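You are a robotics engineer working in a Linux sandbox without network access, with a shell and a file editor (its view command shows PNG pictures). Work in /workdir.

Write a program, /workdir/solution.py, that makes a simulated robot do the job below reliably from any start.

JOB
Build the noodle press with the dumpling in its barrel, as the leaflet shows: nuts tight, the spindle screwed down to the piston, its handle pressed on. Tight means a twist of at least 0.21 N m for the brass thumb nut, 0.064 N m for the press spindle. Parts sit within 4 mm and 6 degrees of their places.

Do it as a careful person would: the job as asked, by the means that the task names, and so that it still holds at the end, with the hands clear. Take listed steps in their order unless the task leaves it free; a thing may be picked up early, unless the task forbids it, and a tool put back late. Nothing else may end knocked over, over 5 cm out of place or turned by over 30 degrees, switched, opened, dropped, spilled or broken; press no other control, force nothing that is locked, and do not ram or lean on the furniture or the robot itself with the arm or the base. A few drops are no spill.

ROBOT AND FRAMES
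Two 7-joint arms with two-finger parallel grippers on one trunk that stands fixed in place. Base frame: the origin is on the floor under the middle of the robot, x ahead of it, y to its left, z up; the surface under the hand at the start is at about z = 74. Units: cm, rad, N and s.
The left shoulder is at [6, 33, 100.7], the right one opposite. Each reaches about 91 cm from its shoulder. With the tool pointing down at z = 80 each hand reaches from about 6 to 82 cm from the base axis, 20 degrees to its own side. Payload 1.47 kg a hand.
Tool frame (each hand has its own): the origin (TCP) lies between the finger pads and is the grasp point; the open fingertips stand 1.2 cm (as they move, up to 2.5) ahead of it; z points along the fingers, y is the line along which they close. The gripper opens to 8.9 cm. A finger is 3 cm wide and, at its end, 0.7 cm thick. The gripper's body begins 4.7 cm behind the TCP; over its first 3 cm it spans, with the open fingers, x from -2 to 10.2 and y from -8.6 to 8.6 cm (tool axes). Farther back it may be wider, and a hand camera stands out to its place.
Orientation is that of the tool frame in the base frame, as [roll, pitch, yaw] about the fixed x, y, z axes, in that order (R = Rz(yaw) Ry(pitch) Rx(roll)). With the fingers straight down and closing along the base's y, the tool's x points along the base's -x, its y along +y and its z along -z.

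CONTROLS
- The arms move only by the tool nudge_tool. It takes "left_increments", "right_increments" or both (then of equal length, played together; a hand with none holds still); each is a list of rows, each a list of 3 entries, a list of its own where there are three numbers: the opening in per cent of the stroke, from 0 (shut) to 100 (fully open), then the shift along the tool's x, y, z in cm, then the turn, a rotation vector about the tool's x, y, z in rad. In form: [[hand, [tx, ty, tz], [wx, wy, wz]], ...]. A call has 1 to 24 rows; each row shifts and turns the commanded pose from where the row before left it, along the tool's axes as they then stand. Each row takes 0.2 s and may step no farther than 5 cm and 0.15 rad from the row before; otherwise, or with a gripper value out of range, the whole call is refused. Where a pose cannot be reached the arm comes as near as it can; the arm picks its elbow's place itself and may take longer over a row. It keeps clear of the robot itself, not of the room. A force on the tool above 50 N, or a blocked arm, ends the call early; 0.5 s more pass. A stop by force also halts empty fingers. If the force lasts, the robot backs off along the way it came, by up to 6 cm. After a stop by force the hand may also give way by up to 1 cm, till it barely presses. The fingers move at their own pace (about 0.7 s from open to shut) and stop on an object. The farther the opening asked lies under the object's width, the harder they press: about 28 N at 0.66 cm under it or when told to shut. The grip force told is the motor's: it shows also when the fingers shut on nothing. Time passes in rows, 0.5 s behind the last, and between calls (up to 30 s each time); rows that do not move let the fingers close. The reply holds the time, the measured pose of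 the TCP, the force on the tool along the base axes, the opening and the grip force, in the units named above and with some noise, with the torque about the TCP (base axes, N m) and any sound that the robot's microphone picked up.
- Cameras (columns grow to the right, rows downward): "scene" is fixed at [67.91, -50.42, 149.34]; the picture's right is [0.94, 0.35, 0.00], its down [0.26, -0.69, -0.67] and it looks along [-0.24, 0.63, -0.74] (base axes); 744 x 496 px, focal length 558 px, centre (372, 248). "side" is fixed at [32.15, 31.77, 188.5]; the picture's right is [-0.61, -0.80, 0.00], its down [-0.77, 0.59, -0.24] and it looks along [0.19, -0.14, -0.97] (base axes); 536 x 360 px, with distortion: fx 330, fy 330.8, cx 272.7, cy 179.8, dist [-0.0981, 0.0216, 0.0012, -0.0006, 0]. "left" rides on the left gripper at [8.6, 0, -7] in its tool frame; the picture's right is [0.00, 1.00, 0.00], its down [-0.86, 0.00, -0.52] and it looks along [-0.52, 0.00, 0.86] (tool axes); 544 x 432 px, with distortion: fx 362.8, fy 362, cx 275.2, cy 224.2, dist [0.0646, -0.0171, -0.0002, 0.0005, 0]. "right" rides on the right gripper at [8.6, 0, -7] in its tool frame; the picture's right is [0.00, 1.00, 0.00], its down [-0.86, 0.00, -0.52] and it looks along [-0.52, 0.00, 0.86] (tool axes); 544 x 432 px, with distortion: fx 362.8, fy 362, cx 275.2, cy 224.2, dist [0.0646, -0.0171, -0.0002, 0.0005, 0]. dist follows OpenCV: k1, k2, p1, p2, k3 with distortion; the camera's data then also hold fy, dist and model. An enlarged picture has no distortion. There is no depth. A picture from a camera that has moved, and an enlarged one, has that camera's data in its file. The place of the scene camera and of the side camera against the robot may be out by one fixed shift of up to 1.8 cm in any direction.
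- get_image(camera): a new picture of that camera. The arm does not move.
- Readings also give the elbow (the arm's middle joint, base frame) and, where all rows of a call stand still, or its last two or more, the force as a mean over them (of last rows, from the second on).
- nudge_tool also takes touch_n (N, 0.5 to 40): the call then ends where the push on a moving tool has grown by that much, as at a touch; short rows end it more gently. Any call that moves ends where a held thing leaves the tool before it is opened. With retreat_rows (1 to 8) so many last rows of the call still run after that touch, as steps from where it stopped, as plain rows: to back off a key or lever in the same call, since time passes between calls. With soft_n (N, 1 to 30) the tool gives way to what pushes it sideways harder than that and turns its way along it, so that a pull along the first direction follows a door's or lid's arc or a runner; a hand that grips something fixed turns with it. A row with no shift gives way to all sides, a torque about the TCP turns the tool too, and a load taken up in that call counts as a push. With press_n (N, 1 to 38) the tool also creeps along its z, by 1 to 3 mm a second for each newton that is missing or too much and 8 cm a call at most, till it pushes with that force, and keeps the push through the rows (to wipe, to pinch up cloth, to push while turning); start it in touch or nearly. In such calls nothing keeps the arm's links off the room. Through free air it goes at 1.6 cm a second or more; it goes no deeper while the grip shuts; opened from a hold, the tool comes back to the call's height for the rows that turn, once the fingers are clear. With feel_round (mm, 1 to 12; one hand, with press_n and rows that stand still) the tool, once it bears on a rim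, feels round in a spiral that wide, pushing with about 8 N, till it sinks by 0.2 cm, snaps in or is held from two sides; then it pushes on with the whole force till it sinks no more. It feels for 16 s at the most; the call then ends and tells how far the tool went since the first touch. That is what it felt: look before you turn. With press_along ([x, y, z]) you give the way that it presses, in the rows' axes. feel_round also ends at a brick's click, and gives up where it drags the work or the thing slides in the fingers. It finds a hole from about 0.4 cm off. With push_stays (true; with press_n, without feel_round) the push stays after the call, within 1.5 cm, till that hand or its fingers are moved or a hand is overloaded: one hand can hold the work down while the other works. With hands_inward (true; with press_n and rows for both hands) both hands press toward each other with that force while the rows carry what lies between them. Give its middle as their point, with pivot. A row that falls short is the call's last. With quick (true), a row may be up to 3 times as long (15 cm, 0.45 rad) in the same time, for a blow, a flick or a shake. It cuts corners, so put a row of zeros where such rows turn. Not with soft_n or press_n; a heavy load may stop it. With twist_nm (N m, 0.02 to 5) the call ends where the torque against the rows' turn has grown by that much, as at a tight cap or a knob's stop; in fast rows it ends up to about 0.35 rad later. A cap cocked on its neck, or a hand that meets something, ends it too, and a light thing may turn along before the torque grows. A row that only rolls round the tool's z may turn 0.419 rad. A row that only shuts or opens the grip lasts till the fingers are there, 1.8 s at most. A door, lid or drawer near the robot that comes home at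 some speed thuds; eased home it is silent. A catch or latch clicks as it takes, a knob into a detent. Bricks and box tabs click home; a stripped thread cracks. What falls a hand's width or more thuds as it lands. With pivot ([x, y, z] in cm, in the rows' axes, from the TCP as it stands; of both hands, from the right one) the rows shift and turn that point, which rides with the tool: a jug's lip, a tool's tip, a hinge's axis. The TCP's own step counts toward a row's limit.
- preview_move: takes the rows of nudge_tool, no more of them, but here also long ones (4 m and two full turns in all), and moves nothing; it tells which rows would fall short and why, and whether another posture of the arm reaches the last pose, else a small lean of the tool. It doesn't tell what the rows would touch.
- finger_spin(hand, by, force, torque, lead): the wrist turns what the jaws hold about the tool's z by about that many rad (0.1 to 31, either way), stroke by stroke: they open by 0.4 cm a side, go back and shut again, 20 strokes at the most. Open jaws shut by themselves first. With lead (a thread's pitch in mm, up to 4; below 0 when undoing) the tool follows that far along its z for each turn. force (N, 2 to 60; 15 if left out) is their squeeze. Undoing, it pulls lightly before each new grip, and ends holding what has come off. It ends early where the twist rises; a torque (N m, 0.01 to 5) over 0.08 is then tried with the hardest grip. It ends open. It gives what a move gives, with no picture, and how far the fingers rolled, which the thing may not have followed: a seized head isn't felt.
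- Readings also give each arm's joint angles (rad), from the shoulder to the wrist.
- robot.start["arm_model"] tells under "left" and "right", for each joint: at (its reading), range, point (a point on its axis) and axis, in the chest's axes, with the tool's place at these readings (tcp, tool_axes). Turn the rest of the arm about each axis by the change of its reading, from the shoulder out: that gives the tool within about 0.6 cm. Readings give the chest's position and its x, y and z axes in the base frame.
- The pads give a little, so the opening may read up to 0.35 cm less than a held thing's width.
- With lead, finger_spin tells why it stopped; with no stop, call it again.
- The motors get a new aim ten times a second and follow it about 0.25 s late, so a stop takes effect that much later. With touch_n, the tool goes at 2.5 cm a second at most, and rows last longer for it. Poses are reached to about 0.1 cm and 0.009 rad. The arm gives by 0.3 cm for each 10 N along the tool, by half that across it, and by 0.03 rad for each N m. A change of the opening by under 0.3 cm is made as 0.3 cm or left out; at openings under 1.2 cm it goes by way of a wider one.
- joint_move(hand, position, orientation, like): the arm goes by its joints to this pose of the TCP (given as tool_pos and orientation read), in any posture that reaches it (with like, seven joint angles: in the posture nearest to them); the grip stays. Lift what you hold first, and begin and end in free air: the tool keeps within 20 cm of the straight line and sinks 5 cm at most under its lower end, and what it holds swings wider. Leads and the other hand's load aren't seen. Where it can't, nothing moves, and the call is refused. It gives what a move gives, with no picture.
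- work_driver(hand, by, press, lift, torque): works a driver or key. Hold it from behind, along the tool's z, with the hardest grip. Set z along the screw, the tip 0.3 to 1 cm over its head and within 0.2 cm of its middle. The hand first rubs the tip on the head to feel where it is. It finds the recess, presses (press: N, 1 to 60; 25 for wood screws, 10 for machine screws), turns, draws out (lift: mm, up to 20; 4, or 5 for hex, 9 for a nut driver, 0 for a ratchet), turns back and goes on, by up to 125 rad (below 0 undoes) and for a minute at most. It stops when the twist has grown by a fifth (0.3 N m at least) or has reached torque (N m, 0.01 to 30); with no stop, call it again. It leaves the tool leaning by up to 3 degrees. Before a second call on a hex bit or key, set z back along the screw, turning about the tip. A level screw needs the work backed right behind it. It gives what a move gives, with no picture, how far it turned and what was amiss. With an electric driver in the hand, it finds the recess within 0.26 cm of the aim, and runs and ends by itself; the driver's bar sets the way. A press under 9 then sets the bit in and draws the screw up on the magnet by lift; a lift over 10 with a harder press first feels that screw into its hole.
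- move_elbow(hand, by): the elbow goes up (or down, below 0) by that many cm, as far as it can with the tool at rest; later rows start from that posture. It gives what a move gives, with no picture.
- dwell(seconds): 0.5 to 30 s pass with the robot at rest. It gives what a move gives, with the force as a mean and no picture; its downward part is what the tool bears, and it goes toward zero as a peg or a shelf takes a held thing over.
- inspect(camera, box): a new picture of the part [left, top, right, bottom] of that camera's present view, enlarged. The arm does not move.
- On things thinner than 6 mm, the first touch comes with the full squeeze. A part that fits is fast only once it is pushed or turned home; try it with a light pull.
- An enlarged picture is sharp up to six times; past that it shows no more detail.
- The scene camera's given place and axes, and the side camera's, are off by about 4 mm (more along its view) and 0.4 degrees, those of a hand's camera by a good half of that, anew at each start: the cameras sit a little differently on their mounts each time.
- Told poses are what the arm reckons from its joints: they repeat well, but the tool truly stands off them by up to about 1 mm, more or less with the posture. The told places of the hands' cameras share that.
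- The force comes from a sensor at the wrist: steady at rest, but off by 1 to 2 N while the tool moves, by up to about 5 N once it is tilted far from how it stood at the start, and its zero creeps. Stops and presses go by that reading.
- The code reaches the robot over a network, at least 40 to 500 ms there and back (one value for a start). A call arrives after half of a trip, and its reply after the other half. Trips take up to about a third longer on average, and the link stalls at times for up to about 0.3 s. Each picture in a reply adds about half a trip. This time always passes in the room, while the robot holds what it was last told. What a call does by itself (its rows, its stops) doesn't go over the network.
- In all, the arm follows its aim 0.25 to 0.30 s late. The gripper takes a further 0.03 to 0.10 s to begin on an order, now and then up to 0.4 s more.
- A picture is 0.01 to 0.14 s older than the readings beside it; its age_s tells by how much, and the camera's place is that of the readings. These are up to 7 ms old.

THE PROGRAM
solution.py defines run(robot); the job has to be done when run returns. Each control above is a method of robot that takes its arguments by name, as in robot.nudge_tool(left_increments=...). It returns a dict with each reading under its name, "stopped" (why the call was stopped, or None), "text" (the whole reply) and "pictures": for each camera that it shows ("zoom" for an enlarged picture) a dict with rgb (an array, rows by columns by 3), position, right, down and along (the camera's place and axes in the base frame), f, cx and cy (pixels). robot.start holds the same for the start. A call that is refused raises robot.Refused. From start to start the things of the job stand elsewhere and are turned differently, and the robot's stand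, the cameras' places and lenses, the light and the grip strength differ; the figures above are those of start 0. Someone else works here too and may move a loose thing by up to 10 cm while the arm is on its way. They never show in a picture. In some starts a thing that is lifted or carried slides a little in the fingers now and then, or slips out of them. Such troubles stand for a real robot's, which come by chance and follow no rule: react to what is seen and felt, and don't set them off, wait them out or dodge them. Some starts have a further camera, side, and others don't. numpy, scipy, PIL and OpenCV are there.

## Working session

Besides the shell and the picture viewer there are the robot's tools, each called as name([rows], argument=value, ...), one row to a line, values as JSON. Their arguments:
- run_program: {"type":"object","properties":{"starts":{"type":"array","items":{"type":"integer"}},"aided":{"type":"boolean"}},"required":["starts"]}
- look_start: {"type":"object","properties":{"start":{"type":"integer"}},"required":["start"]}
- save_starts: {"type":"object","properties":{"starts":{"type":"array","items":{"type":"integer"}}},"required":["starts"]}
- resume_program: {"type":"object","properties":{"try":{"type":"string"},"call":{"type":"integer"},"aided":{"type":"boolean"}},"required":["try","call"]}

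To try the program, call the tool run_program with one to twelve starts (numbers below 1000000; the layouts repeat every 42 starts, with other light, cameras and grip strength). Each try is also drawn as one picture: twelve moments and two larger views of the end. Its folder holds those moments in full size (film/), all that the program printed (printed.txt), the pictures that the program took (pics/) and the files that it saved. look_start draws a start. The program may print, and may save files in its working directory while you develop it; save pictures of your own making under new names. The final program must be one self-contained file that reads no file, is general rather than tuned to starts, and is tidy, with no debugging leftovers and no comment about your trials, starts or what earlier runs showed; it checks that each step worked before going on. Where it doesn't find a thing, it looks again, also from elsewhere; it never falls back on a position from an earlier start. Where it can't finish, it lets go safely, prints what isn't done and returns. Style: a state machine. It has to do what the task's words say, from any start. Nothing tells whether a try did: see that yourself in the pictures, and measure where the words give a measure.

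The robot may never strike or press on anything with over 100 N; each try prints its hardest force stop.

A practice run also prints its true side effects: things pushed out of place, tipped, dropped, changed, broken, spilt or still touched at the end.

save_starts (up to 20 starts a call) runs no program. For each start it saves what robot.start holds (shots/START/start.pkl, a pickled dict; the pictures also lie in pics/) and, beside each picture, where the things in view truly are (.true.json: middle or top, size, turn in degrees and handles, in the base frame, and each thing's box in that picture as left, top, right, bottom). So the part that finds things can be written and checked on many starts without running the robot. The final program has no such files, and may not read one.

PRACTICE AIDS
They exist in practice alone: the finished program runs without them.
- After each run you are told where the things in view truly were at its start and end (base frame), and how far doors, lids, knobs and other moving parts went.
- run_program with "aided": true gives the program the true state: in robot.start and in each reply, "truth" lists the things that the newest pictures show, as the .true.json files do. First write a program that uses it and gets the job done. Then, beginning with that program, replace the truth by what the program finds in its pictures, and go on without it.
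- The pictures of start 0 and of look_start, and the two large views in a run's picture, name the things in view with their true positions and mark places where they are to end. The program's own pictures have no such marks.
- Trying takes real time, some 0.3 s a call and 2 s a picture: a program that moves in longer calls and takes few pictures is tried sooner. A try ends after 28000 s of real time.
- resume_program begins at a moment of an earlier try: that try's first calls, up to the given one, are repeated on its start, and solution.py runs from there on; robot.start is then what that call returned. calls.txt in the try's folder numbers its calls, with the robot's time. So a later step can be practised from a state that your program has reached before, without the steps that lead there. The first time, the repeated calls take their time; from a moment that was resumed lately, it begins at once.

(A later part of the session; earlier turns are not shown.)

View /tmp/o.png

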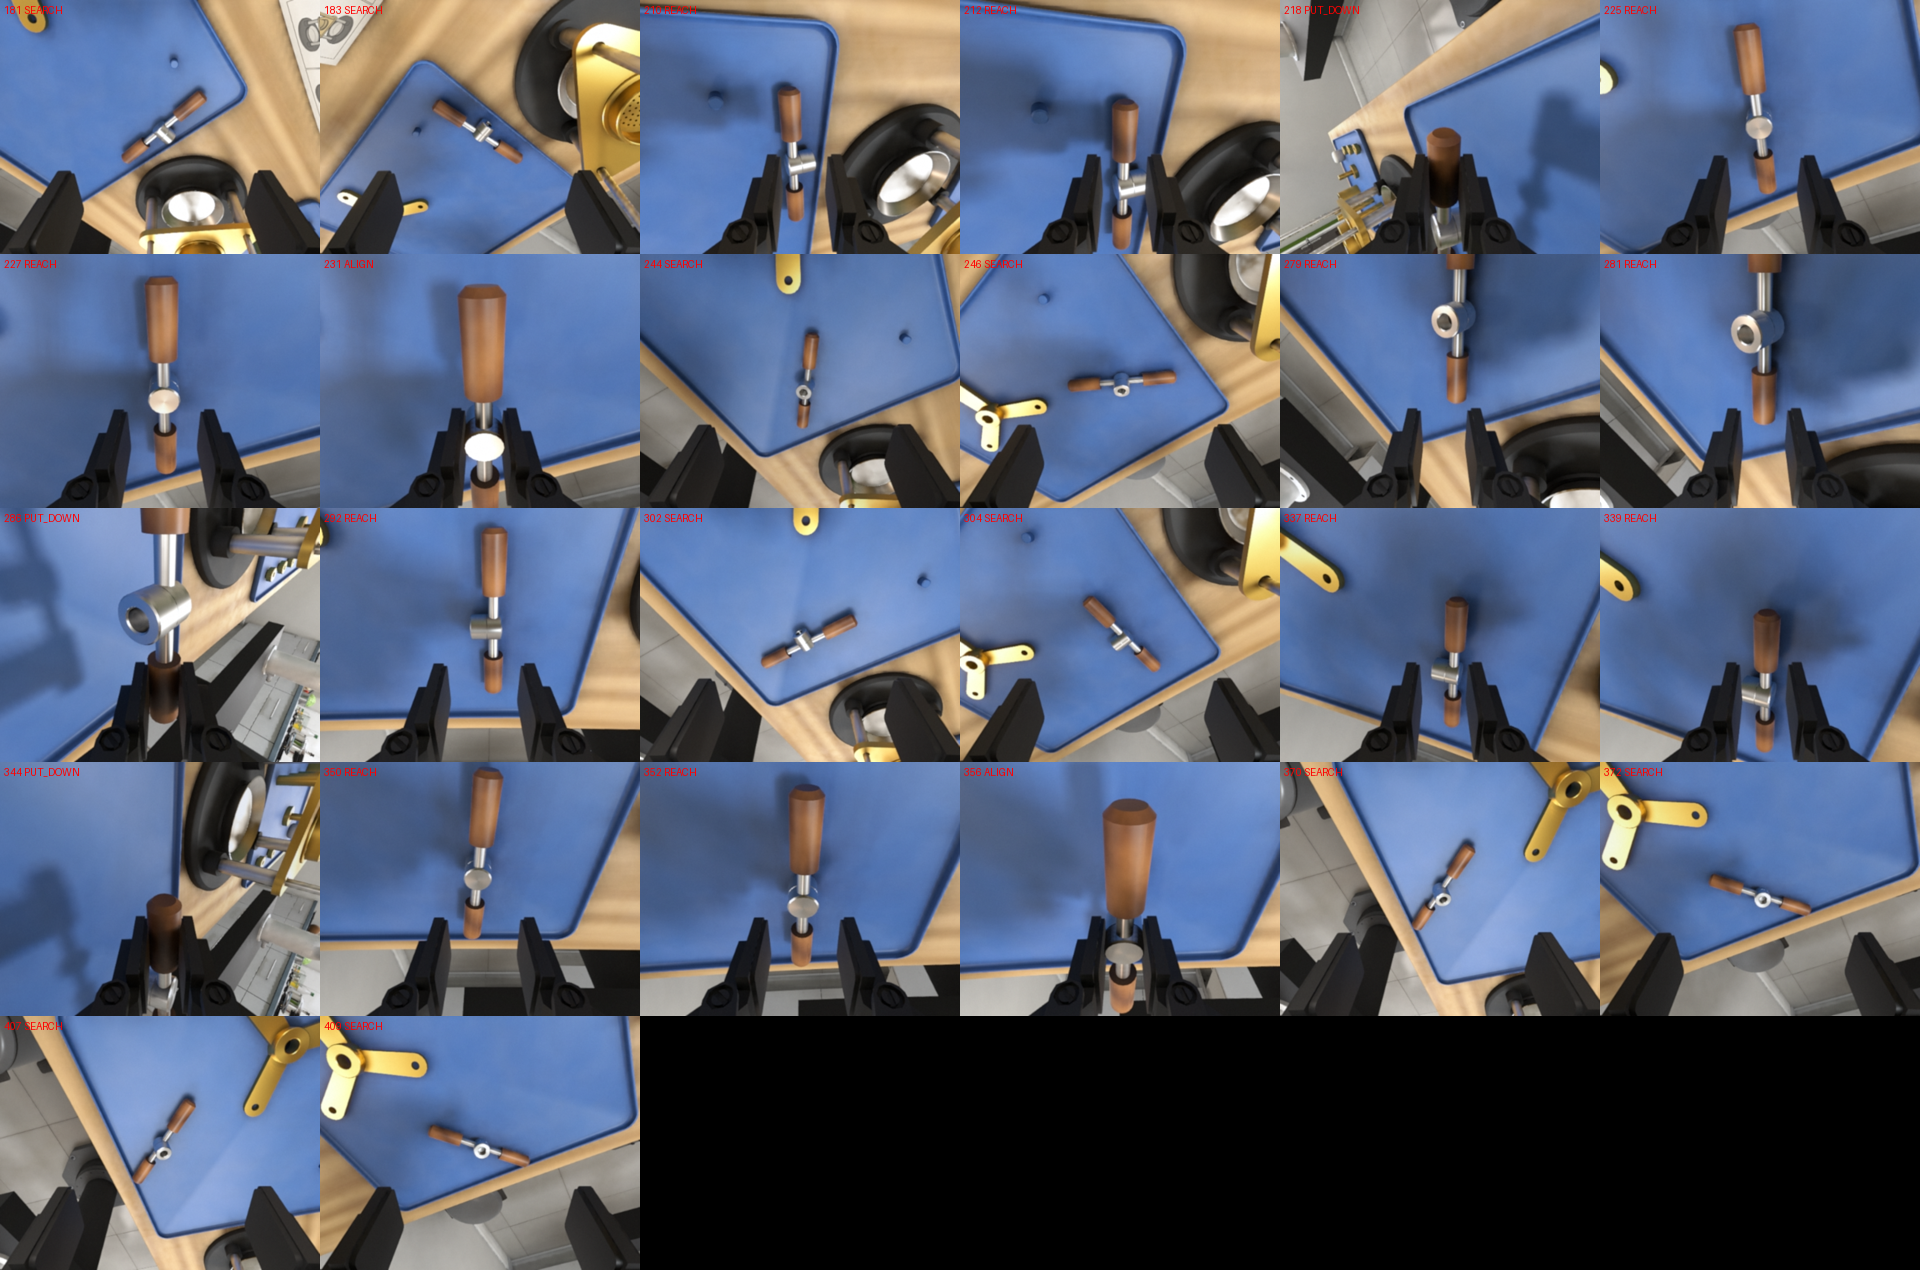

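```bash
cd /workdir && ls && diff -r src dev/src_083 | head -150 && wc -l dev/final_083.py solution.py
```

```text
dev
pics
runs
shots
solution.py
src
start0
tools
v
diff -r src/b_parts.py dev/src_083/b_parts.py
164c164
<     Step("handle", "spindle", 25.5, 1.2, 2.2, 4.0, 0.9, (0, 10, -10, 20, -20), pushes=(19, 19), falls=(90,)),
---
>     Step("handle", "spindle", 25.5, 1.2, 2.2, 4.0, 0.9, (0, 10, -10, 20, -20), pushes=(19, 19)),
171,172d170
< # The bar of a handle that lies on its side is in the way at the hub, so it is taken by a wooden grip.
< LYING_HANDLE = replace(STEPS["handle"], width=1.56, opening=2.6)
diff -r src/e_plan.py dev/src_083/e_plan.py
197,204d196
< def grip_grasps(step, lying, turn):
<     """The ways to hold a lying handle by a grip, such that the hand can roll it up by turn degrees."""
<     for facing, end in itertools.product((90, 270), (-4.8, 4.8)):
<         R = rot([0, rad(0.28 * turn), 0]) @ tool_axes(rad(facing))
<         tool = Pose(lying([0, end, 1.75]) + (0.35 - fingertip(step.width)) * R[:, 2], R)
<         yield 0.0, Grasp(lying.inverse() @ tool, 0, 0.0, (facing, end), step.back)
< 
< 
281,282c273
<     holds = functools.partial(grip_grasps if step is LYING_HANDLE else side_grasps, step, lying)
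<     handy = min(holds(tip), key=first)[1]
---
>     handy = min(side_grasps(step, lying, tip), key=first)[1]
285c276
<         for arm, (cost, put) in itertools.product(arms, holds(turn)):
---
>         for arm, (cost, put) in itertools.product(arms, side_grasps(step, lying, turn)):
diff -r src/f_job.py dev/src_083/f_job.py
190c190
<         self.todo[0] = LYING_HANDLE if self.part.kind == "handle" and self.part.is_toppled else STEPS[self.part.kind]
---
>         self.todo[0] = STEPS[self.step.kind]
  1950 dev/final_083.py
  2109 solution.py
  4059 total
```

```bash
cd /workdir && cp solution.py dev/solution_086_dev.py && cp dev/final_083.py solution.py && sed -n 180,320p src/e_plan.py && cat tools/h197.py && cat dev/x19.py
```

```text
            R = tool_axes(rad(facing), roll=-math.copysign(DISH_WALL, lean))
            pads = polar(4.26, heading(-R[:, 2]), step.tips) - inset * R[:, 2]
        yield Grasp(Pose(pads - (reach - inset) * R[:, 2], R), lean, rad(facing), (lean, facing % period), step.back)


def side_grasps(step, lying, turn):
    """The ways to hold a part that lies in that pose, such that the hand can tip it up by turn degrees."""
    for facing, lean, aside in itertools.product((0, 180), range(-35, 56, 10), (0, 0.6, -0.6, 1.25, -1.25)):
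        R = tool_axes(rad(facing), rad(lean))
        pads = lying((step.tips + step.overlap / 2) * UP) + aside * R[:, 0]
        depth = min(step.overlap / 2, (pads[2] - 1.5 * abs(R[2, 0]) - 0.2) / -R[2, 2])
        if depth > 0.2 and -35 <= lean + (-turn if facing else turn) <= 55:
            tool = Pose(pads + (depth - fingertip(step.width)) * R[:, 2], R)
            cost = abs(lean) / 60 + 0.4 * abs(aside) + 2 * max(0.5 - depth, 0)
            yield cost, Grasp(lying.inverse() @ tool, lean, 0.0, (facing, lean), step.back)


def grip_grasps(step, lying, turn):
    """The ways to hold a lying handle by a grip, such that the hand can roll it up by turn degrees."""
    for facing, end in itertools.product((90, 270), (-4.8, 4.8)):
        R = rot([0, rad(0.28 * turn), 0]) @ tool_axes(rad(facing))
        tool = Pose(lying([0, end, 1.75]) + (0.35 - fingertip(step.width)) * R[:, 2], R)
        yield 0.0, Grasp(lying.inverse() @ tool, 0, 0.0, (facing, end), step.back)


def efforts(arm, step, tools, points, above):
    """How hard it is for an arm to come in to tool poses and to rise that far; infinite where it cannot."""
    ways, costs = [[tool, tool @ Pose(-step.back * UP), tool + above * UP] for tool in tools], []
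    for (tool, near, _), slack in zip(ways, arm.slack(sum(ways, [])).reshape(-1, 3).min(1)):
        gap = min(clearance(points, each, step.opening) for each in (tool, near)) if slack > 0 else 0
        cost = (3 * max(0.5 - slack, 0) + 2 * max(1.2 - gap, 0) - 0.2 * gap
                + 0.15 * abs(arm.turn(tool)) + 0.01 * norm(tool.p - arm.shoulder))
        costs.append(cost if gap > 0.15 else math.inf)
    return np.array(costs)


def easiest(arm, step, pose, points, above, hands):
    """For each family, the arm's easiest (cost, grasp) on a part in a pose, also when that far above it."""
    options, best = list(grasps(step, step.leans)), {}
    tools = [pose @ grasp.pose for grasp in options]
    for grasp, tool, cost in zip(options, tools, efforts(arm, step, tools, points, above)):
        cost += abs(grasp.lean) / 30
        cost += sum(3 - clearance(hand.skin, tool + (step.entry - 3) * UP, step.opening) for hand in hands)
        if step is LAST_LEG and arm.side * arm.turn(tool) > 0:
            continue    # a level hand keeps to its own side, which leaves the press free for the other
        if cost < best.get(grasp.family, (math.inf,))[0]:
            best[grasp.family] = (cost, grasp)
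    return best


@dataclass(eq=False)
class Plan:
    """An arm takes a part with one grasp, so that it has the other where it lets go."""
    arm: Arm
    take: Grasp
    put: Grasp
    spot: Pose = None   # where the part is put down; None: it goes on the press

    def tool(self, place):
        """The tool pose that brings the held part to a place."""
        return place @ upright(yaw=self.put.facing - self.take.facing) @ self.arm.hold.inverse()


def bad_luck(failed, arm, family):
    """The cost of trying again what has failed."""
    return 0.4 * sum(plan.arm is arm and plan.take.family == family for plan in failed)


def plan_for(arms, step, part, scene, failed):
    """The easiest way to get a part to the press, by way of a free spot if no arm reaches both."""
    def pairs(takes, puts):
        return [(takes[arm][family][0] + puts[arm][family][0] + bad_luck(failed, arm, family),
                 arm, takes[arm][family][1], puts[arm][family][1])
                for arm in takes for family in takes[arm].keys() & puts[arm].keys()]

    def options(pose, above):
        return {arm: easiest(arm, step, pose, points, above, scene.hands) for arm in arms}

    points, place = scene.obstacles(part, *scene.built("barrel")), scene.place(step)
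    over = max(body.top[2] for body in scene.press) + SAFE - place.p[2] if step.kind != "leg" else 6
    takes, puts = options(part.pose, 6 + step.sag), options(place, over + step.sag)
    if direct := pairs(takes, puts):
        return Plan(*min(direct, key=first)[1:])
    for spot in scene.spots(part)[:40:2] if step.kind not in IN_HOLDERS else ():
        spot = upright(spot, part.pose.yaw)
        there = options(spot, 6)
        if pairs(there, puts) and (relays := pairs(takes, there)):
            return Plan(*min(relays, key=first)[1:], spot)
    raise Trouble(f"no hand can bring the {step.kind} to the press")


def plan_righting(arms, step, part, scene, failed):
    """The easiest way to put a toppled part down so that it falls upright, else to lay it handier.

    One that is upside down is first laid on its side.
    """
    tilt, places, around = part.pose.tilt, scene.spots(part), np.arange(12) * math.pi / 6
    lying, (tip, spins) = part.shape.resting(tilt), (90, around) if tilt > 2.8 else (70, [0.0])
    part.pose = Pose(part.pose.p, rot(heading(part.pose.R[:, 2]) * UP) @ lying.R)
    stands = [upright(place, yaw) for place in places[::len(places) // 16 + 1] for yaw in around]
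    here, there = scene.obstacles(), scene.obstacles(part)
    holds = functools.partial(grip_grasps if step is LYING_HANDLE else side_grasps, step, lying)
    handy = min(holds(tip), key=first)[1]
    for turn in (tip, 0) if stands else ():
        spots, options = [stand @ part.shape.resting(tilt - rad(turn)) for stand in stands], []
        for arm, (cost, put) in itertools.product(arms, holds(turn)):
            takes = [replace(put, pose=upright(yaw=spin) @ put.pose, facing=spin) for spin in spins]
            taking = efforts(arm, step, [part.pose @ take.pose for take in takes], here, 6)
            cost += max(TRAY - lowest(spots[0] @ put.pose, step.width), 0) + bad_luck(failed, arm, put.family)
            options.append((cost + taking.min(), arm, takes[taking.argmin()], put))
        for _, arm, take, put in sorted((each for each in options if each[0] < math.inf), key=first)[:8]:
            putting = sum(efforts(arm, step, [spot @ grasp.pose for spot in spots], there, 6)
                          for grasp in ([put] if turn else [put, handy]))
            if putting.min() < math.inf:
                return Plan(arm, take, put, spots[putting.argmin()])
    raise Trouble(f"no hand can stand the {step.kind} up again")


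def plan_strokes(arms, step, pose, points):
    """The arm that turns a threaded part the farthest in a stroke, and its grasps from start to end."""
    for lean in (0, 5, 10, 15, 20):
        runs = []
        for arm in arms:
            options = sorted(grasps(step, [lean]), key=lambda grasp: -arm.turn(pose @ grasp.pose))
            tools = [pose @ grasp.pose for grasp in options]
            slacks = np.minimum(arm.slack(tools), arm.slack([grasp.near(pose) for grasp in options]))
            usable = [slack > 0 and clearance(points, tool, step.opening) > 0.5 for slack, tool in zip(slacks, tools)]
            runs += [(arm, [grasp for _, grasp in run])
                     for good, run in itertools.groupby(zip(usable, options), first) if good]
        arm, run = max(runs, key=lambda each: len(each[1]), default=(None, []))
        if len(run) > 5:
            return arm, run
    raise Trouble(f"no hand can turn the {step.kind}")
import glob,pickle,json,numpy as np,cv2
from PIL import Image, ImageDraw
exec(''.join(open(f).read() for f in sorted(glob.glob('/workdir/src/[a-y]_*.py'))))
np.set_printoptions(suppress=True,precision=2)
M=np.array(Image.open('/workdir/v/h197.png').convert('RGB'))
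L=pickle.load(open('/workdir/runs/084_start197/state.pkl','rb'))['looks']
views=[]
for l,(r,c) in zip(L[:3],[(0,2),(0,3),(1,0)]):
    tool=Pose(l['p'],l['R'])
    pic=dict(rgb=M[r*432:(r+1)*432,c*544:(c+1)*544],position=tool(CAMERA),right=tool.R@[0,1,0],down=tool.R@np.cross(SIGHT,[0,1,0]),along=tool.R@SIGHT,f=362.8,fy=362.0,cx=275.2,cy=224.2,dist=[0.0646,-0.0171,-0.0002,0.0005,0])
    views.append(View(pic,tool,l['width'],np.zeros(6)))
sh=SHAPES['handle']; rest=sh.resting(rad(90)); print(rest.p,sh.middle)
found=sorted(search(views,'handle',rest,(56,29),(12,12),lambda p:np.full(len(p),TRAY),3,[]),key=first,reverse=True)
for s,b in found: print(round(s,2),b.middle,b.pose.R[:,2])
b=found[0][1]
ims=[]
for v in views:
    pts,_=outline([b],v,[]); px,_=v.project(pts); c=v.project(b.middle)[0].astype(int)
    im=Image.fromarray(v.rgb.astype(np.uint8)).crop((c[0]-80,c[1]-80,c[0]+80,c[1]+80)).resize((640,640),Image.BICUBIC); d=ImageDraw.Draw(im)
    for x,y in (px-c+80.5)*4: d.ellipse((x-1,y-1,x+1,y+1),fill=(0,255,0))
    ims.append(np.array(im))
Image.fromarray(np.hstack(ims)).save('/tmp/o1.png')

_sight0 = Job.sightings
def _sight(self, views, centre, span):
    t = time.process_time(); f = _sight0(self, views, centre, span)
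    print(f'     sightings span {span} ({time.process_time() - t:.0f} s):', [(round(s, 2), b.middle.round(1).tolist(), round(b.pose.tilt * 57.3), round(heading(b.pose.R[:, 2]) * 57.3)) for s, b in sorted(f, key=first, reverse=True)[:3]], flush=True)
    return f
Job.sightings = _sight
_plan_for0 = plan_for
def plan_for(arms, step, part, scene, failed):
    if step.kind != 'handle': return _plan_for0(arms, step, part, scene, failed)
    arm = arms[1]
    take = min(easiest(arm, step, part.pose, scene.obstacles(part), 6, []).values(), key=first, default=None)
    if not take: raise Trouble('no take')
    return Plan(arm, take[1], take[1])
_align0 = Job.align
Job.align = lambda self: State.END if self.step.kind == 'handle' else _align0(self)
_done0 = Job.done
Job.done = lambda self: (_done0(self), State.END)[1]
_put0 = Job.put_down
def _put(self):
    r = _put0(self); print(f"   put down at {self.part.middle.round(1)} tilt {self.part.pose.tilt * 57.3:.0f} (call {_D['n']})", flush=True); return r
Job.put_down = _put
def experiment(job):
    if job.step.kind == 'cup': job.run(State.CHOOSE)
    rng = np.random.default_rng(SEED)
    job.todo, job.failed = [STEPS['handle']], []
    job.run(State.CHOOSE)
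    for k in range(DROPS):
        arm = job.arm
        if not arm.load: break
        for _ in range(600):
            roll = rng.choice([-1, 1]) * rad(48)
            pose = upright([rng.uniform(50, 62), rng.uniform(41, 48), TRAY + rng.uniform(3.5, 6)], rng.uniform(-3.14, 3.14)) @ Pose(R=rot([0, roll, 0]))
            tool = pose @ arm.hold.inverse()
            if arm.slack([tool])[0] > 0.2 and room(arm, job.scene.obstacles(arm.load), tool) > 2.3: break
        job.travel(arm, tool)
        arm.grip(4); arm.let_go(job.step)
        job.part.pose = upright([*job.part.pose.p[:2], TRAY], job.part.pose.yaw)
        print(f"DROP {k} at {pose.p.round(1)} (call {_D['n']})", flush=True)
        job.failed = [job.plan]; _D['troubles'] = 0
        job.run(State.SEARCH)
        print('   ->', 'HELD upright' if job.arm.load and not job.part.is_toppled else 'FAILED', job.arm.width, f"(call {_D['n']})", flush=True)
        if job.arm.load: job.arm.look()
SEED, DROPS = 1, 3
```

```bash
cd /workdir && wc -l src/*.py && sed -n 100,260p src/b_parts.py
```

```text
  204 src/a_geometry.py
  172 src/b_parts.py
  410 src/c_vision.py
  192 src/d_arm.py
  312 src/e_plan.py
  671 src/f_job.py
 1961 total
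        return self.pose(self.shape.skin)

    @property
    def is_toppled(self):
        return self.pose.tilt > 0.8


@dataclass
class Thread:
    home: float     # height of the part's underside above the table when it is tight
    pitch: float
    tight: float    # the least twist that it has to take


@dataclass
class Step:
    """One picture of the leaflet."""
    kind: str
    guide: str              # the part that it goes on or in
    seat: float             # height of its underside above the table where it is let go
    entry: float            # how far it slides along its guide on the way there
    width: float            # between the pads
    opening: float          # of the fingers as they come and go
    tips: float             # height of the lowest fingertip above its underside
    leans: tuple = (0,)     # of the hand that holds it, in degrees
    pushes: tuple = (8, 8)  # the forces that seat it, tried in turn; none: it is left to slide in
    squeeze: float = 0.0    # the opening asked as the fingers close
    count: int = 1
    thread: Thread = None
    probes: tuple = ()      # flat spots beside its place, on which its lower end can be felt
    falls: tuple = ()       # the tilts, in degrees, at which it may lie after a fall

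    @property
    def overlap(self):
        """How far the fingers reach down the part, and so how far it can slide in them."""
        return SHAPES[self.kind].height - self.tips

    @property
    def back(self):
        """How far along its axis the hand comes in on the part."""
        return self.overlap + 2.5

    @property
    def sag(self):
        """The extra room that is kept under a slim part, which may have slid unseen."""
        return 2.0 if self.kind in STANDS else 0.0


LEAFLET = [
    Step("dish", "foot", 1.4, 0.6, 0.5, 1.6, 1.06, (1, -1), pushes=(4, 4)),
    Step("leg", "foot", 1.5, 1.7, 0.8, 5.5, 13.7, (0, 15, 30, 40), pushes=(4, 4, 14), count=3,
         probes=((0, 3, -0.1), (0, -3, -0.1))),
    Step("plate", "leg", 9.2, 12.2, 2.54, 3.5, 0.15),
    Step("cup", "plate", 9.2, 0.8, 6.04, 7.8, 1.15, (0, 15, -15), falls=(109, 180)),
    Step("barrel", "cup", 9.6, 2.0, 5.35, 7.3, 3.2, (0, 15, -15, 30)),
    Step("dumpling", "barrel", 14.2, 1.6, 4.2, 5.8, 1.8, (0, 15, -15, 30), pushes=(), squeeze=3.72,
         falls=(90,)),
    Step("piston", "barrel", 13.0, 2.8, 1.6, 3.5, 3.1, (0, 15, -15, 25), pushes=(3, 3), falls=(111,)),
    Step("sleeve", "leg", 10.0, 11.4, 1.58, 3.5, 5.3, (0, 15, 30, 40), count=3),
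    Step("yoke", "leg", 19.5, 1.9, 3.38, 5.0, 0.95, (0, 8, -8)),
    Step("nut", "leg", 21.04, 0.4, 2.77, 4.4, 0.3, (0, 10, -10, 20), pushes=(4, 4), count=3,
         thread=Thread(20.3, 0.125, 0.21), falls=(90, 180)),
    Step("spindle", "yoke", 20.35, 1.15, 2.89, 4.6, 4.1, (0, 15, 30, 40), pushes=(4, 4),
         thread=Thread(18.2, 0.35, 0.064), probes=[polar(3.2, k * THIRD, -0.05) for k in range(3)]),
    Step("handle", "spindle", 25.5, 1.2, 2.2, 4.0, 0.9, (0, 10, -10, 20, -20), pushes=(19, 19), falls=(90,)),
]
STEPS = {step.kind: step for step in LEAFLET}
# Three loose legs can rattle each other out of their sockets. So the last one is taken from the side,
# with its top free, and is held until the other hand has the plate round all three.
LAST_LEG = replace(STEPS["leg"], tips=11.3, leans=(75,))
LEG_WEIGHT = 1.7
# The bar of a handle that lies on its side is in the way at the hub, so it is taken by a wooden grip.
LYING_HANDLE = replace(STEPS["handle"], width=1.56, opening=2.6)
```

```bash
cd /workdir && sed -n 1,330p src/f_job.py
```

```text
# ----------------------------------------------------------------------------- the job

MOUNT_PLAY = np.array([0.3, 0.3, 0.3, 0.006, 0.006, 0.006])
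PATIENCE = 7    # troubles with one part before the job is given up
NEAR = [Pose(), *(Pose(polar(0.16, k * math.pi / 3)) for k in (0, 2, 4, 1, 3, 5))]  # where a part is tried first
WIDE = [Pose(polar(0.32, k * math.pi / 5)) for k in range(10)]                      # and then
WIGGLE = [*np.linspace(0.03, 0.18, 6), *np.linspace(0.15, -0.18, 12), *[-0.14] * 4]  # turns that let a square peg in


class State(enum.Enum):
    SURVEY = enum.auto()        # find the trays and all parts
    CHOOSE = enum.auto()        # pick the next part, the hand and the grasp
    REACH = enum.auto()         # bring the hand up to the part
    GRASP = enum.auto()         # take it and lift it
    PUT_DOWN = enum.auto()      # stand it on a tray, to be taken anew
    ALIGN = enum.auto()         # carry it to the press and line it up
    SEAT = enum.auto()          # lower it into its place
    HOLD = enum.auto()          # keep hold of the last leg while the other hand goes on
    RELEASE = enum.auto()       # let go and draw back
    CHECK = enum.auto()         # see that it sits where it should
    SCREW = enum.auto()         # turn it tight
    PRESS = enum.auto()         # press it on from above
    RECOVER = enum.auto()       # get clear after trouble
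    SEARCH = enum.auto()        # find a part that is not where it was
    FIND_PRESS = enum.auto()    # find the press where it has been moved
    GAUGE = enum.auto()         # feel how far a long part has slid in the fingers
    FINISH = enum.auto()
    GIVE_UP = enum.auto()
    END = enum.auto()


class Job:
    """The state machine: each state is the method of its name, which returns the next state."""

    def __init__(self, robot):
        self.link = Link(robot)
        self.arms = [Arm(self.link, hand) for hand in ("right", "left")]
        self.arm = None         # the one at work
        self.helper = None      # the other one while it holds the last leg; else it is parked
        self.scene = Scene()
        self.todo = [step for step in LEAFLET for _ in range(step.count)]
        self.part = self.plan = None
        self.origin = None      # where the held part was taken
        self.failed = []        # the plans that ran into trouble with this part, once for each trouble

    @property
    def step(self):
        return self.todo[0]

    @property
    def free_arms(self):
        return [arm for arm in self.arms if arm is not self.helper]

    def run(self, state=State.SURVEY):
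        while state is not State.END:
            try:
                state = self.enter(state)
            except Trouble as trouble:
                print(f"{self.step.kind if self.todo else 'at the end'}: {trouble}")
                self.failed.append(self.plan)
                if state in (State.FINISH, State.GIVE_UP):
                    state = State.END
                elif state is State.SURVEY or len(self.failed) > PATIENCE + 1:
                    state = State.GIVE_UP
                else:
                    state = State.RECOVER

    def enter(self, state):
        return getattr(self, state.name.lower())()

    # ------------------------------------------------------------------ moving and looking

    def park(self, arm):
        if norm(arm.pose.p - arm.parking.p) > 2:
            arm.move(*route(arm, arm.parking, self.scene))

    def travel(self, arm, goal, **options):
        """Moves a hand to goal round everything, with the other one out of the way."""
        if arm is not self.arm:
            if self.arm:
                self.park(self.arm)
            self.arm = arm
        if abs(arm.reading("joint angles")[2]) > 0.9 and not arm.load and norm((goal.p - arm.pose.p)[:2]) > 15:
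            self.park(arm)
            arm.sweep(arm.parking)
        arm.move(*route(arm, goal, self.scene), **options)

    def look_from(self, arm, tool):
        """The views from a tool pose: one, or none if there is no such pose or no way to it."""
        with contextlib.suppress(NoWay):
            if tool:
                self.travel(arm, tool)
                return [arm.look()]
        return []

    def look_round(self, arm, target, stations):
        """Views of target from (turn, lean, distance) stations, or from this side of those out of reach."""
        views, points = [], self.scene.obstacles(arm.load)
        for turn, lean, distance in stations:
            tools = (arm.viewpoint(target, turn, lean, distance), arm.viewpoint(target, turn / 2, 40, distance))
            usable = (tool for tool in tools if arm.slack([tool])[0] > 0 and room(arm, points, tool) > SAFE)
            views += self.look_from(arm, next(usable, None))
        return views

    def see_press(self, views, step=0.2, count=5):
        """Corrects the press's pose as this hand sees it; tells whether it is where it was.

        The dish has play in its seat, so it tells nothing and is only taken along.
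        """
        scene = self.scene
        foot, before = scene.press[0], scene.press[0].pose
        seen = follow_sliding(views, [body for body in scene.press if body.kind != "dish"], step, count, scene.bodies)
        for dish in scene.built("dish"):
            dish.pose = foot.pose @ before.inverse() @ dish.pose
        return seen > LIKELY and norm(foot.pose.p - before.p) < 0.6

    # ------------------------------------------------------------------------------ survey

    def survey(self):
        views = {arm: [arm.last_view] for arm in self.arms}
        for arm in self.arms:
            arm.sweep(arm.parking)
        for arm, y in zip(self.arms + self.arms[1:], (-20, 20, 58)):
            views[arm] += self.look_round(arm, np.array([52, y, TRAY]), [(0, 22, 44)])
        rounds = [[(95, 0, 45), (-95, 0, 45), (0, 30, 40)], [(50, 15, 41), (-50, 15, 41), (140, 0, 45)]]
        for stations in rounds:
            trays = find_trays(sum(views.values(), []), (54, 18), (40, 76))
            for arm in self.arms if trays else ():
                tray = min(trays, key=lambda tray: abs(tray.pose.p[1] - 40 * arm.side))
                views[arm] += self.look_round(arm, tray.pose(TRAY * UP), stations)
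            self.take_stock(views)
            if not self.missing():
                return State.CHOOSE
        raise Trouble("not found: " + ", ".join(self.missing()))

    def surveyor(self, point):
        """The arm on whose side of the trays' middle a point lies; the left one has the foot, too."""
        return self.arms[int(point[1] > np.mean([tray.pose.p[1] for tray in self.scene.trays]) - 9)]

    def missing(self):
        found = [body.kind for body in self.scene.bodies]
        return [kind for kind, count in [("foot", 1)] + [(step.kind, step.count) for step in LEAFLET]
                if found.count(kind) < count]

    def take_stock(self, views):
        """Finds the trays and the parts in both hands' views, and corrects the cameras' poses by them."""
        scene, every = self.scene, sum(views.values(), [])
        scene.loose, scene.press, scene.holders = [], [], []
        for kinds, reach in ((("foot", "dish", "plate", "cup", "barrel", "dumpling", "piston", "yoke", "nut"), 0.7),
                             (("leg", "sleeve", "spindle", "handle"), 0.3)):
            scene.trays = find_trays(every, (54, 18), (40, 76))
            if not scene.trays:
                return
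            found = [each for kind in kinds for each in self.candidates(every, kind)]
            for score, body in sorted(found, key=first, reverse=True):
                if score > FAINT and body.kind in self.missing() and scene.is_free(body, 0.15):
                    (scene.press if body.kind == "foot" else scene.loose).append(body)
            for arm in self.arms:
                own = [Group([body], [0.5, 0.5, 0, 0, 0, 0.05 * bool(body.shape.period)])
                       for body in scene.bodies if self.surveyor(body.pose.p) is arm]
                arm.mount = fit(views[arm], own, reach, scene.bodies, MOUNT_PLAY)
        for body in scene.press:
            body.pose = upright(body.pose.p, wrap(body.pose.yaw, THIRD))
        scene.holders = [Body(STANDS[body.kind], upright([*body.pose.p[:2], TRAY]))
                         for body in scene.loose if body.kind in STANDS]

    def candidates(self, views, kind):
        """Places where the views show a part standing: the foot on the table, the others on the trays."""
        def floor(places):
            depth, tray = self.scene.depth(places), TRAY + 0.1 * (kind in IN_HOLDERS)
            return np.where(depth < -5, TABLE, np.nan) if kind == "foot" else np.where(depth > 1, tray, np.nan)

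        most = 2 if kind == "foot" else 4 + STEPS[kind].count
        found = search(views, kind, Pose(), (54, 18), (34, 70), floor, most, self.scene.bodies)
        for _, body in found if kind in IN_HOLDERS else ():
            body.pose = upright(body.pose.p, max(self.scene.trays, key=lambda tray: tray.depth(body.pose.p)).pose.yaw)
        return found

    # --------------------------------------------------------------------- fetching a part

    def choose(self):
        if not self.todo:
            return State.FINISH
        if self.part not in self.scene.loose:
            self.part = min((body for body in self.scene.loose if body.kind == self.step.kind),
                            key=lambda body: norm(body.pose.p - self.scene.press[0].pose.p))
        task = (self.part, self.scene, list(filter(None, self.failed)))
        self.todo[0] = LYING_HANDLE if self.part.kind == "handle" and self.part.is_toppled else STEPS[self.part.kind]
        if self.step.kind == "leg" and len(self.scene.built("leg")) == 2 and len(self.failed) < 3:
            plate = next(body for body in self.scene.loose if body.kind == "plate")
            arm = max(self.arms, key=lambda arm: norm(plate.pose.p - arm.shoulder))
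            with contextlib.suppress(Trouble):
                self.plan, self.todo[0] = plan_for([arm], LAST_LEG, *task), LAST_LEG
                return State.REACH
        self.plan = (plan_righting if self.part.is_toppled else plan_for)(self.free_arms, self.step, *task)
        return State.REACH

    def reach(self):
        arm, part, scene = self.plan.arm, self.part, self.scene
        arm.grip(self.step.opening)
        if self.step is LAST_LEG:   # a level hand needs its elbow out
            self.travel(arm, arm.parking)
            arm.sweep(self.plan.take.near(part.pose), 0.9)
        for height, step in ((3, 0.3), (0, 0.15)):
            self.travel(arm, self.plan.take.near(part.pose) + height * UP)
            seen = follow_sliding([arm.look()], [part], step, 4, scene.loose + scene.press)
            if seen <= (FAINT if part.kind in IN_HOLDERS or part.is_toppled else CLEAR):
                raise Trouble("it is not where it was")
        return State.GRASP

    def come_in(self, grasp):
        """Brings the open fingers round the part, feeling for anything in their way."""
        arm, near, goal = self.arm, grasp.near(self.part.pose), self.part.pose @ grasp.pose
        arm.follow([near, *arm.between(near, goal, 0.5)], touch_n=7)
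        if norm(arm.pose.p - goal.p) > 0.3:
            raise Trouble("the fingers met something on their way in")

    def is_held(self):
        """Whether the part is between the fingers: by the feel, or by sight if it is too soft for that."""
        arm, step = self.arm, self.step
        if abs(arm.width - step.width) > 0.3 + 0.15 * step.width:
            return False
        return arm.reading("gripper_force") > 0.55 or step.kind == "dumpling" and is_pale([arm.look()], self.part)

    def check_hold(self):
        if not self.is_held():
            raise Trouble("it is not in the fingers")

    def grasp(self):
        arm, self.origin = self.arm, self.part.pose
        self.come_in(self.plan.take)
        if self.step.squeeze:   # the fingers stop beside a soft part first, so as not to hit it at speed
            arm.grip(self.step.width + 0.25)
        arm.grip(self.step.squeeze)
        self.check_hold()
        arm.take(self.part)
        arm.hold.p[1] = self.plan.take.pose.inverse().p[1]
        arm.move(arm.pose + 3.5 * UP, step=0.8)
        self.check_hold()
        return State.PUT_DOWN if self.plan.spot else State.GAUGE if self.step is LAST_LEG else State.ALIGN

    def see_load(self):
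        """Takes a view, and corrects the held part's pose by it: it may have slid down or along the pads."""
        self.check_hold()
        arm, view = self.arm, self.arm.look()
        if self.step.kind == "dumpling" or self.step is LAST_LEG:   # squeezed out of shape, or out of sight
            return view
        along = polar(1, heading(arm.pose.R[:, 1]) + math.pi / 2)
        slides = [Pose(shift * along) for shift in np.arange(-1.6, 1.7, 0.2)]
        slides += [Pose(-shift * UP) for shift in np.arange(0.2, self.step.overlap, 0.15) if not self.step.probes]
        if self.step.kind == "leg" and self.plan in self.failed:    # meeting something may have tilted it
            pads = arm.pose @ Pose((fingertip(self.step.width) - 1.5) * UP)
            slides += [pads @ Pose(R=rot([0, tilt, 0])) @ pads.inverse() for tilt in np.arange(-0.2, 0.2, 0.015)]
        play = [0.2, 0.1, 0.1, 0.03, 0.02, 0.003] if self.step.kind == "dish" else [0.2, 0.05, 0.03, 0.003, 0.02, 0.003]
        before = arm.load.pose.R
        track([view], [arm.load], arm.pose, play, slides, 0.2, 0.1, self.scene.press)
        if self.step.kind == "leg" and norm(rotvec(before.T @ arm.load.pose.R)) < 0.022:
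            arm.load.pose = Pose(arm.load.pose.p, before)   # seen from above, so small a tilt is unsure
        arm.take(arm.load)
        return view

    def put_down(self):
        arm, part, spot = self.arm, self.part, self.plan.spot
        self.travel(arm, self.plan.tool(spot) + 4.5 * UP)
        self.see_load()
        arm.move(self.plan.tool(spot) + 3.1 * UP)
        arm.creep(-3.6 * UP, 5, 0.15)
        arm.let_go(self.step)
        if not part.is_toppled:
            part.pose = upright(part.pose.p, part.pose.yaw)
        part.pose = part.pose + (spot(part.shape.skin)[:, 2].min() - part.skin[:, 2].min()) * UP
        self.failed.append(None)
        return State.CHOOSE if len(self.failed) <= PATIENCE else State.GIVE_UP

    # ---------------------------------------------------------------------- building it in

    def gap(self):
        """How far the part is above its place."""
        return self.part.pose.p[2] - self.scene.place(self.step).p[2]

    def hover(self, height, aside=Pose()):
        """The tool pose that holds the part that far above where it meets its guide."""
        return self.plan.tool(self.scene.place(self.step) @ aside) + (self.step.entry + height) * UP

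    def lower(self, gap, touch, pace):
        """Lowers the held part to that gap, or until it meets that force."""
        if self.gap() > gap:
            self.arm.creep((gap - self.gap()) * UP, touch, pace)
        self.check_hold()

    def see_place(self, view):
        """Corrects the poses of the press and of the part's guides; tells whether the press is there."""
        if not self.see_press([view]):
            return False
        guides, frame = self.scene.guides(self.step), upright(self.scene.press[0].pose.p)
        if guides[0].kind != "foot":
            fit([view], [Group(guides, [0.05, 0.05, 0, 0, 0, 0.002], frame)], 0.25, self.scene.bodies)
        return True

    def align(self):
        arm, scene, hover = self.arm, self.scene, self.hover(3.5 + self.step.sag)
        backs = (-8, -12, -4) if self.step is LAST_LEG else (0,)
        shifts = sorted(itertools.product((0, -3), (0, 3, -3, 6, -6), (0, 3)), key=norm)
        tools = [hover + (hover.R @ [x, y, back] * [1, 1, 0] + z * UP) for back in backs for x, y, z in shifts]
        self.travel(arm, lookout(arm, tools, scene.aims(self.step), scene) or hover)
        if not self.see_place(self.see_load()):
            return State.FIND_PRESS
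        self.travel(arm, self.hover(0.9), step=0.4, touch_n=7)
        view = self.see_load()
        if visible(scene.aims(self.step), view, scene.bodies).mean() > 0.2 and not self.see_place(view):
            raise Trouble("the press does not show")
        return State.SEAT

    def has_entered(self):
        depth = 0.7 if self.step.kind in ON_ALL_LEGS else min(self.step.entry, 0.9) / 2
        return self.gap() < self.step.entry - depth

    def wiggle(self, idle):
        """Turns a leg to and fro on its socket under a light push, so that its square peg drops in."""
        arm, push = self.arm, 4 if self.step is LAST_LEG else 2.5
        offset = idle[2] + LEG_WEIGHT   # the force reading is off when the hand is tilted
        poses = [arm.swung(angle) for angle in WIGGLE]
        arm.press_down(min(max(push + offset, 1), 9), list(itertools.compress(poses, arm.slack(poses) > -0.1)))

    def feel_way(self, asides, idle):
        """Tries the held part at poses beside its place until it goes in; tells whether it did."""
        arm, points = self.arm, self.scene.obstacles(self.part)
        for aside in asides:
```

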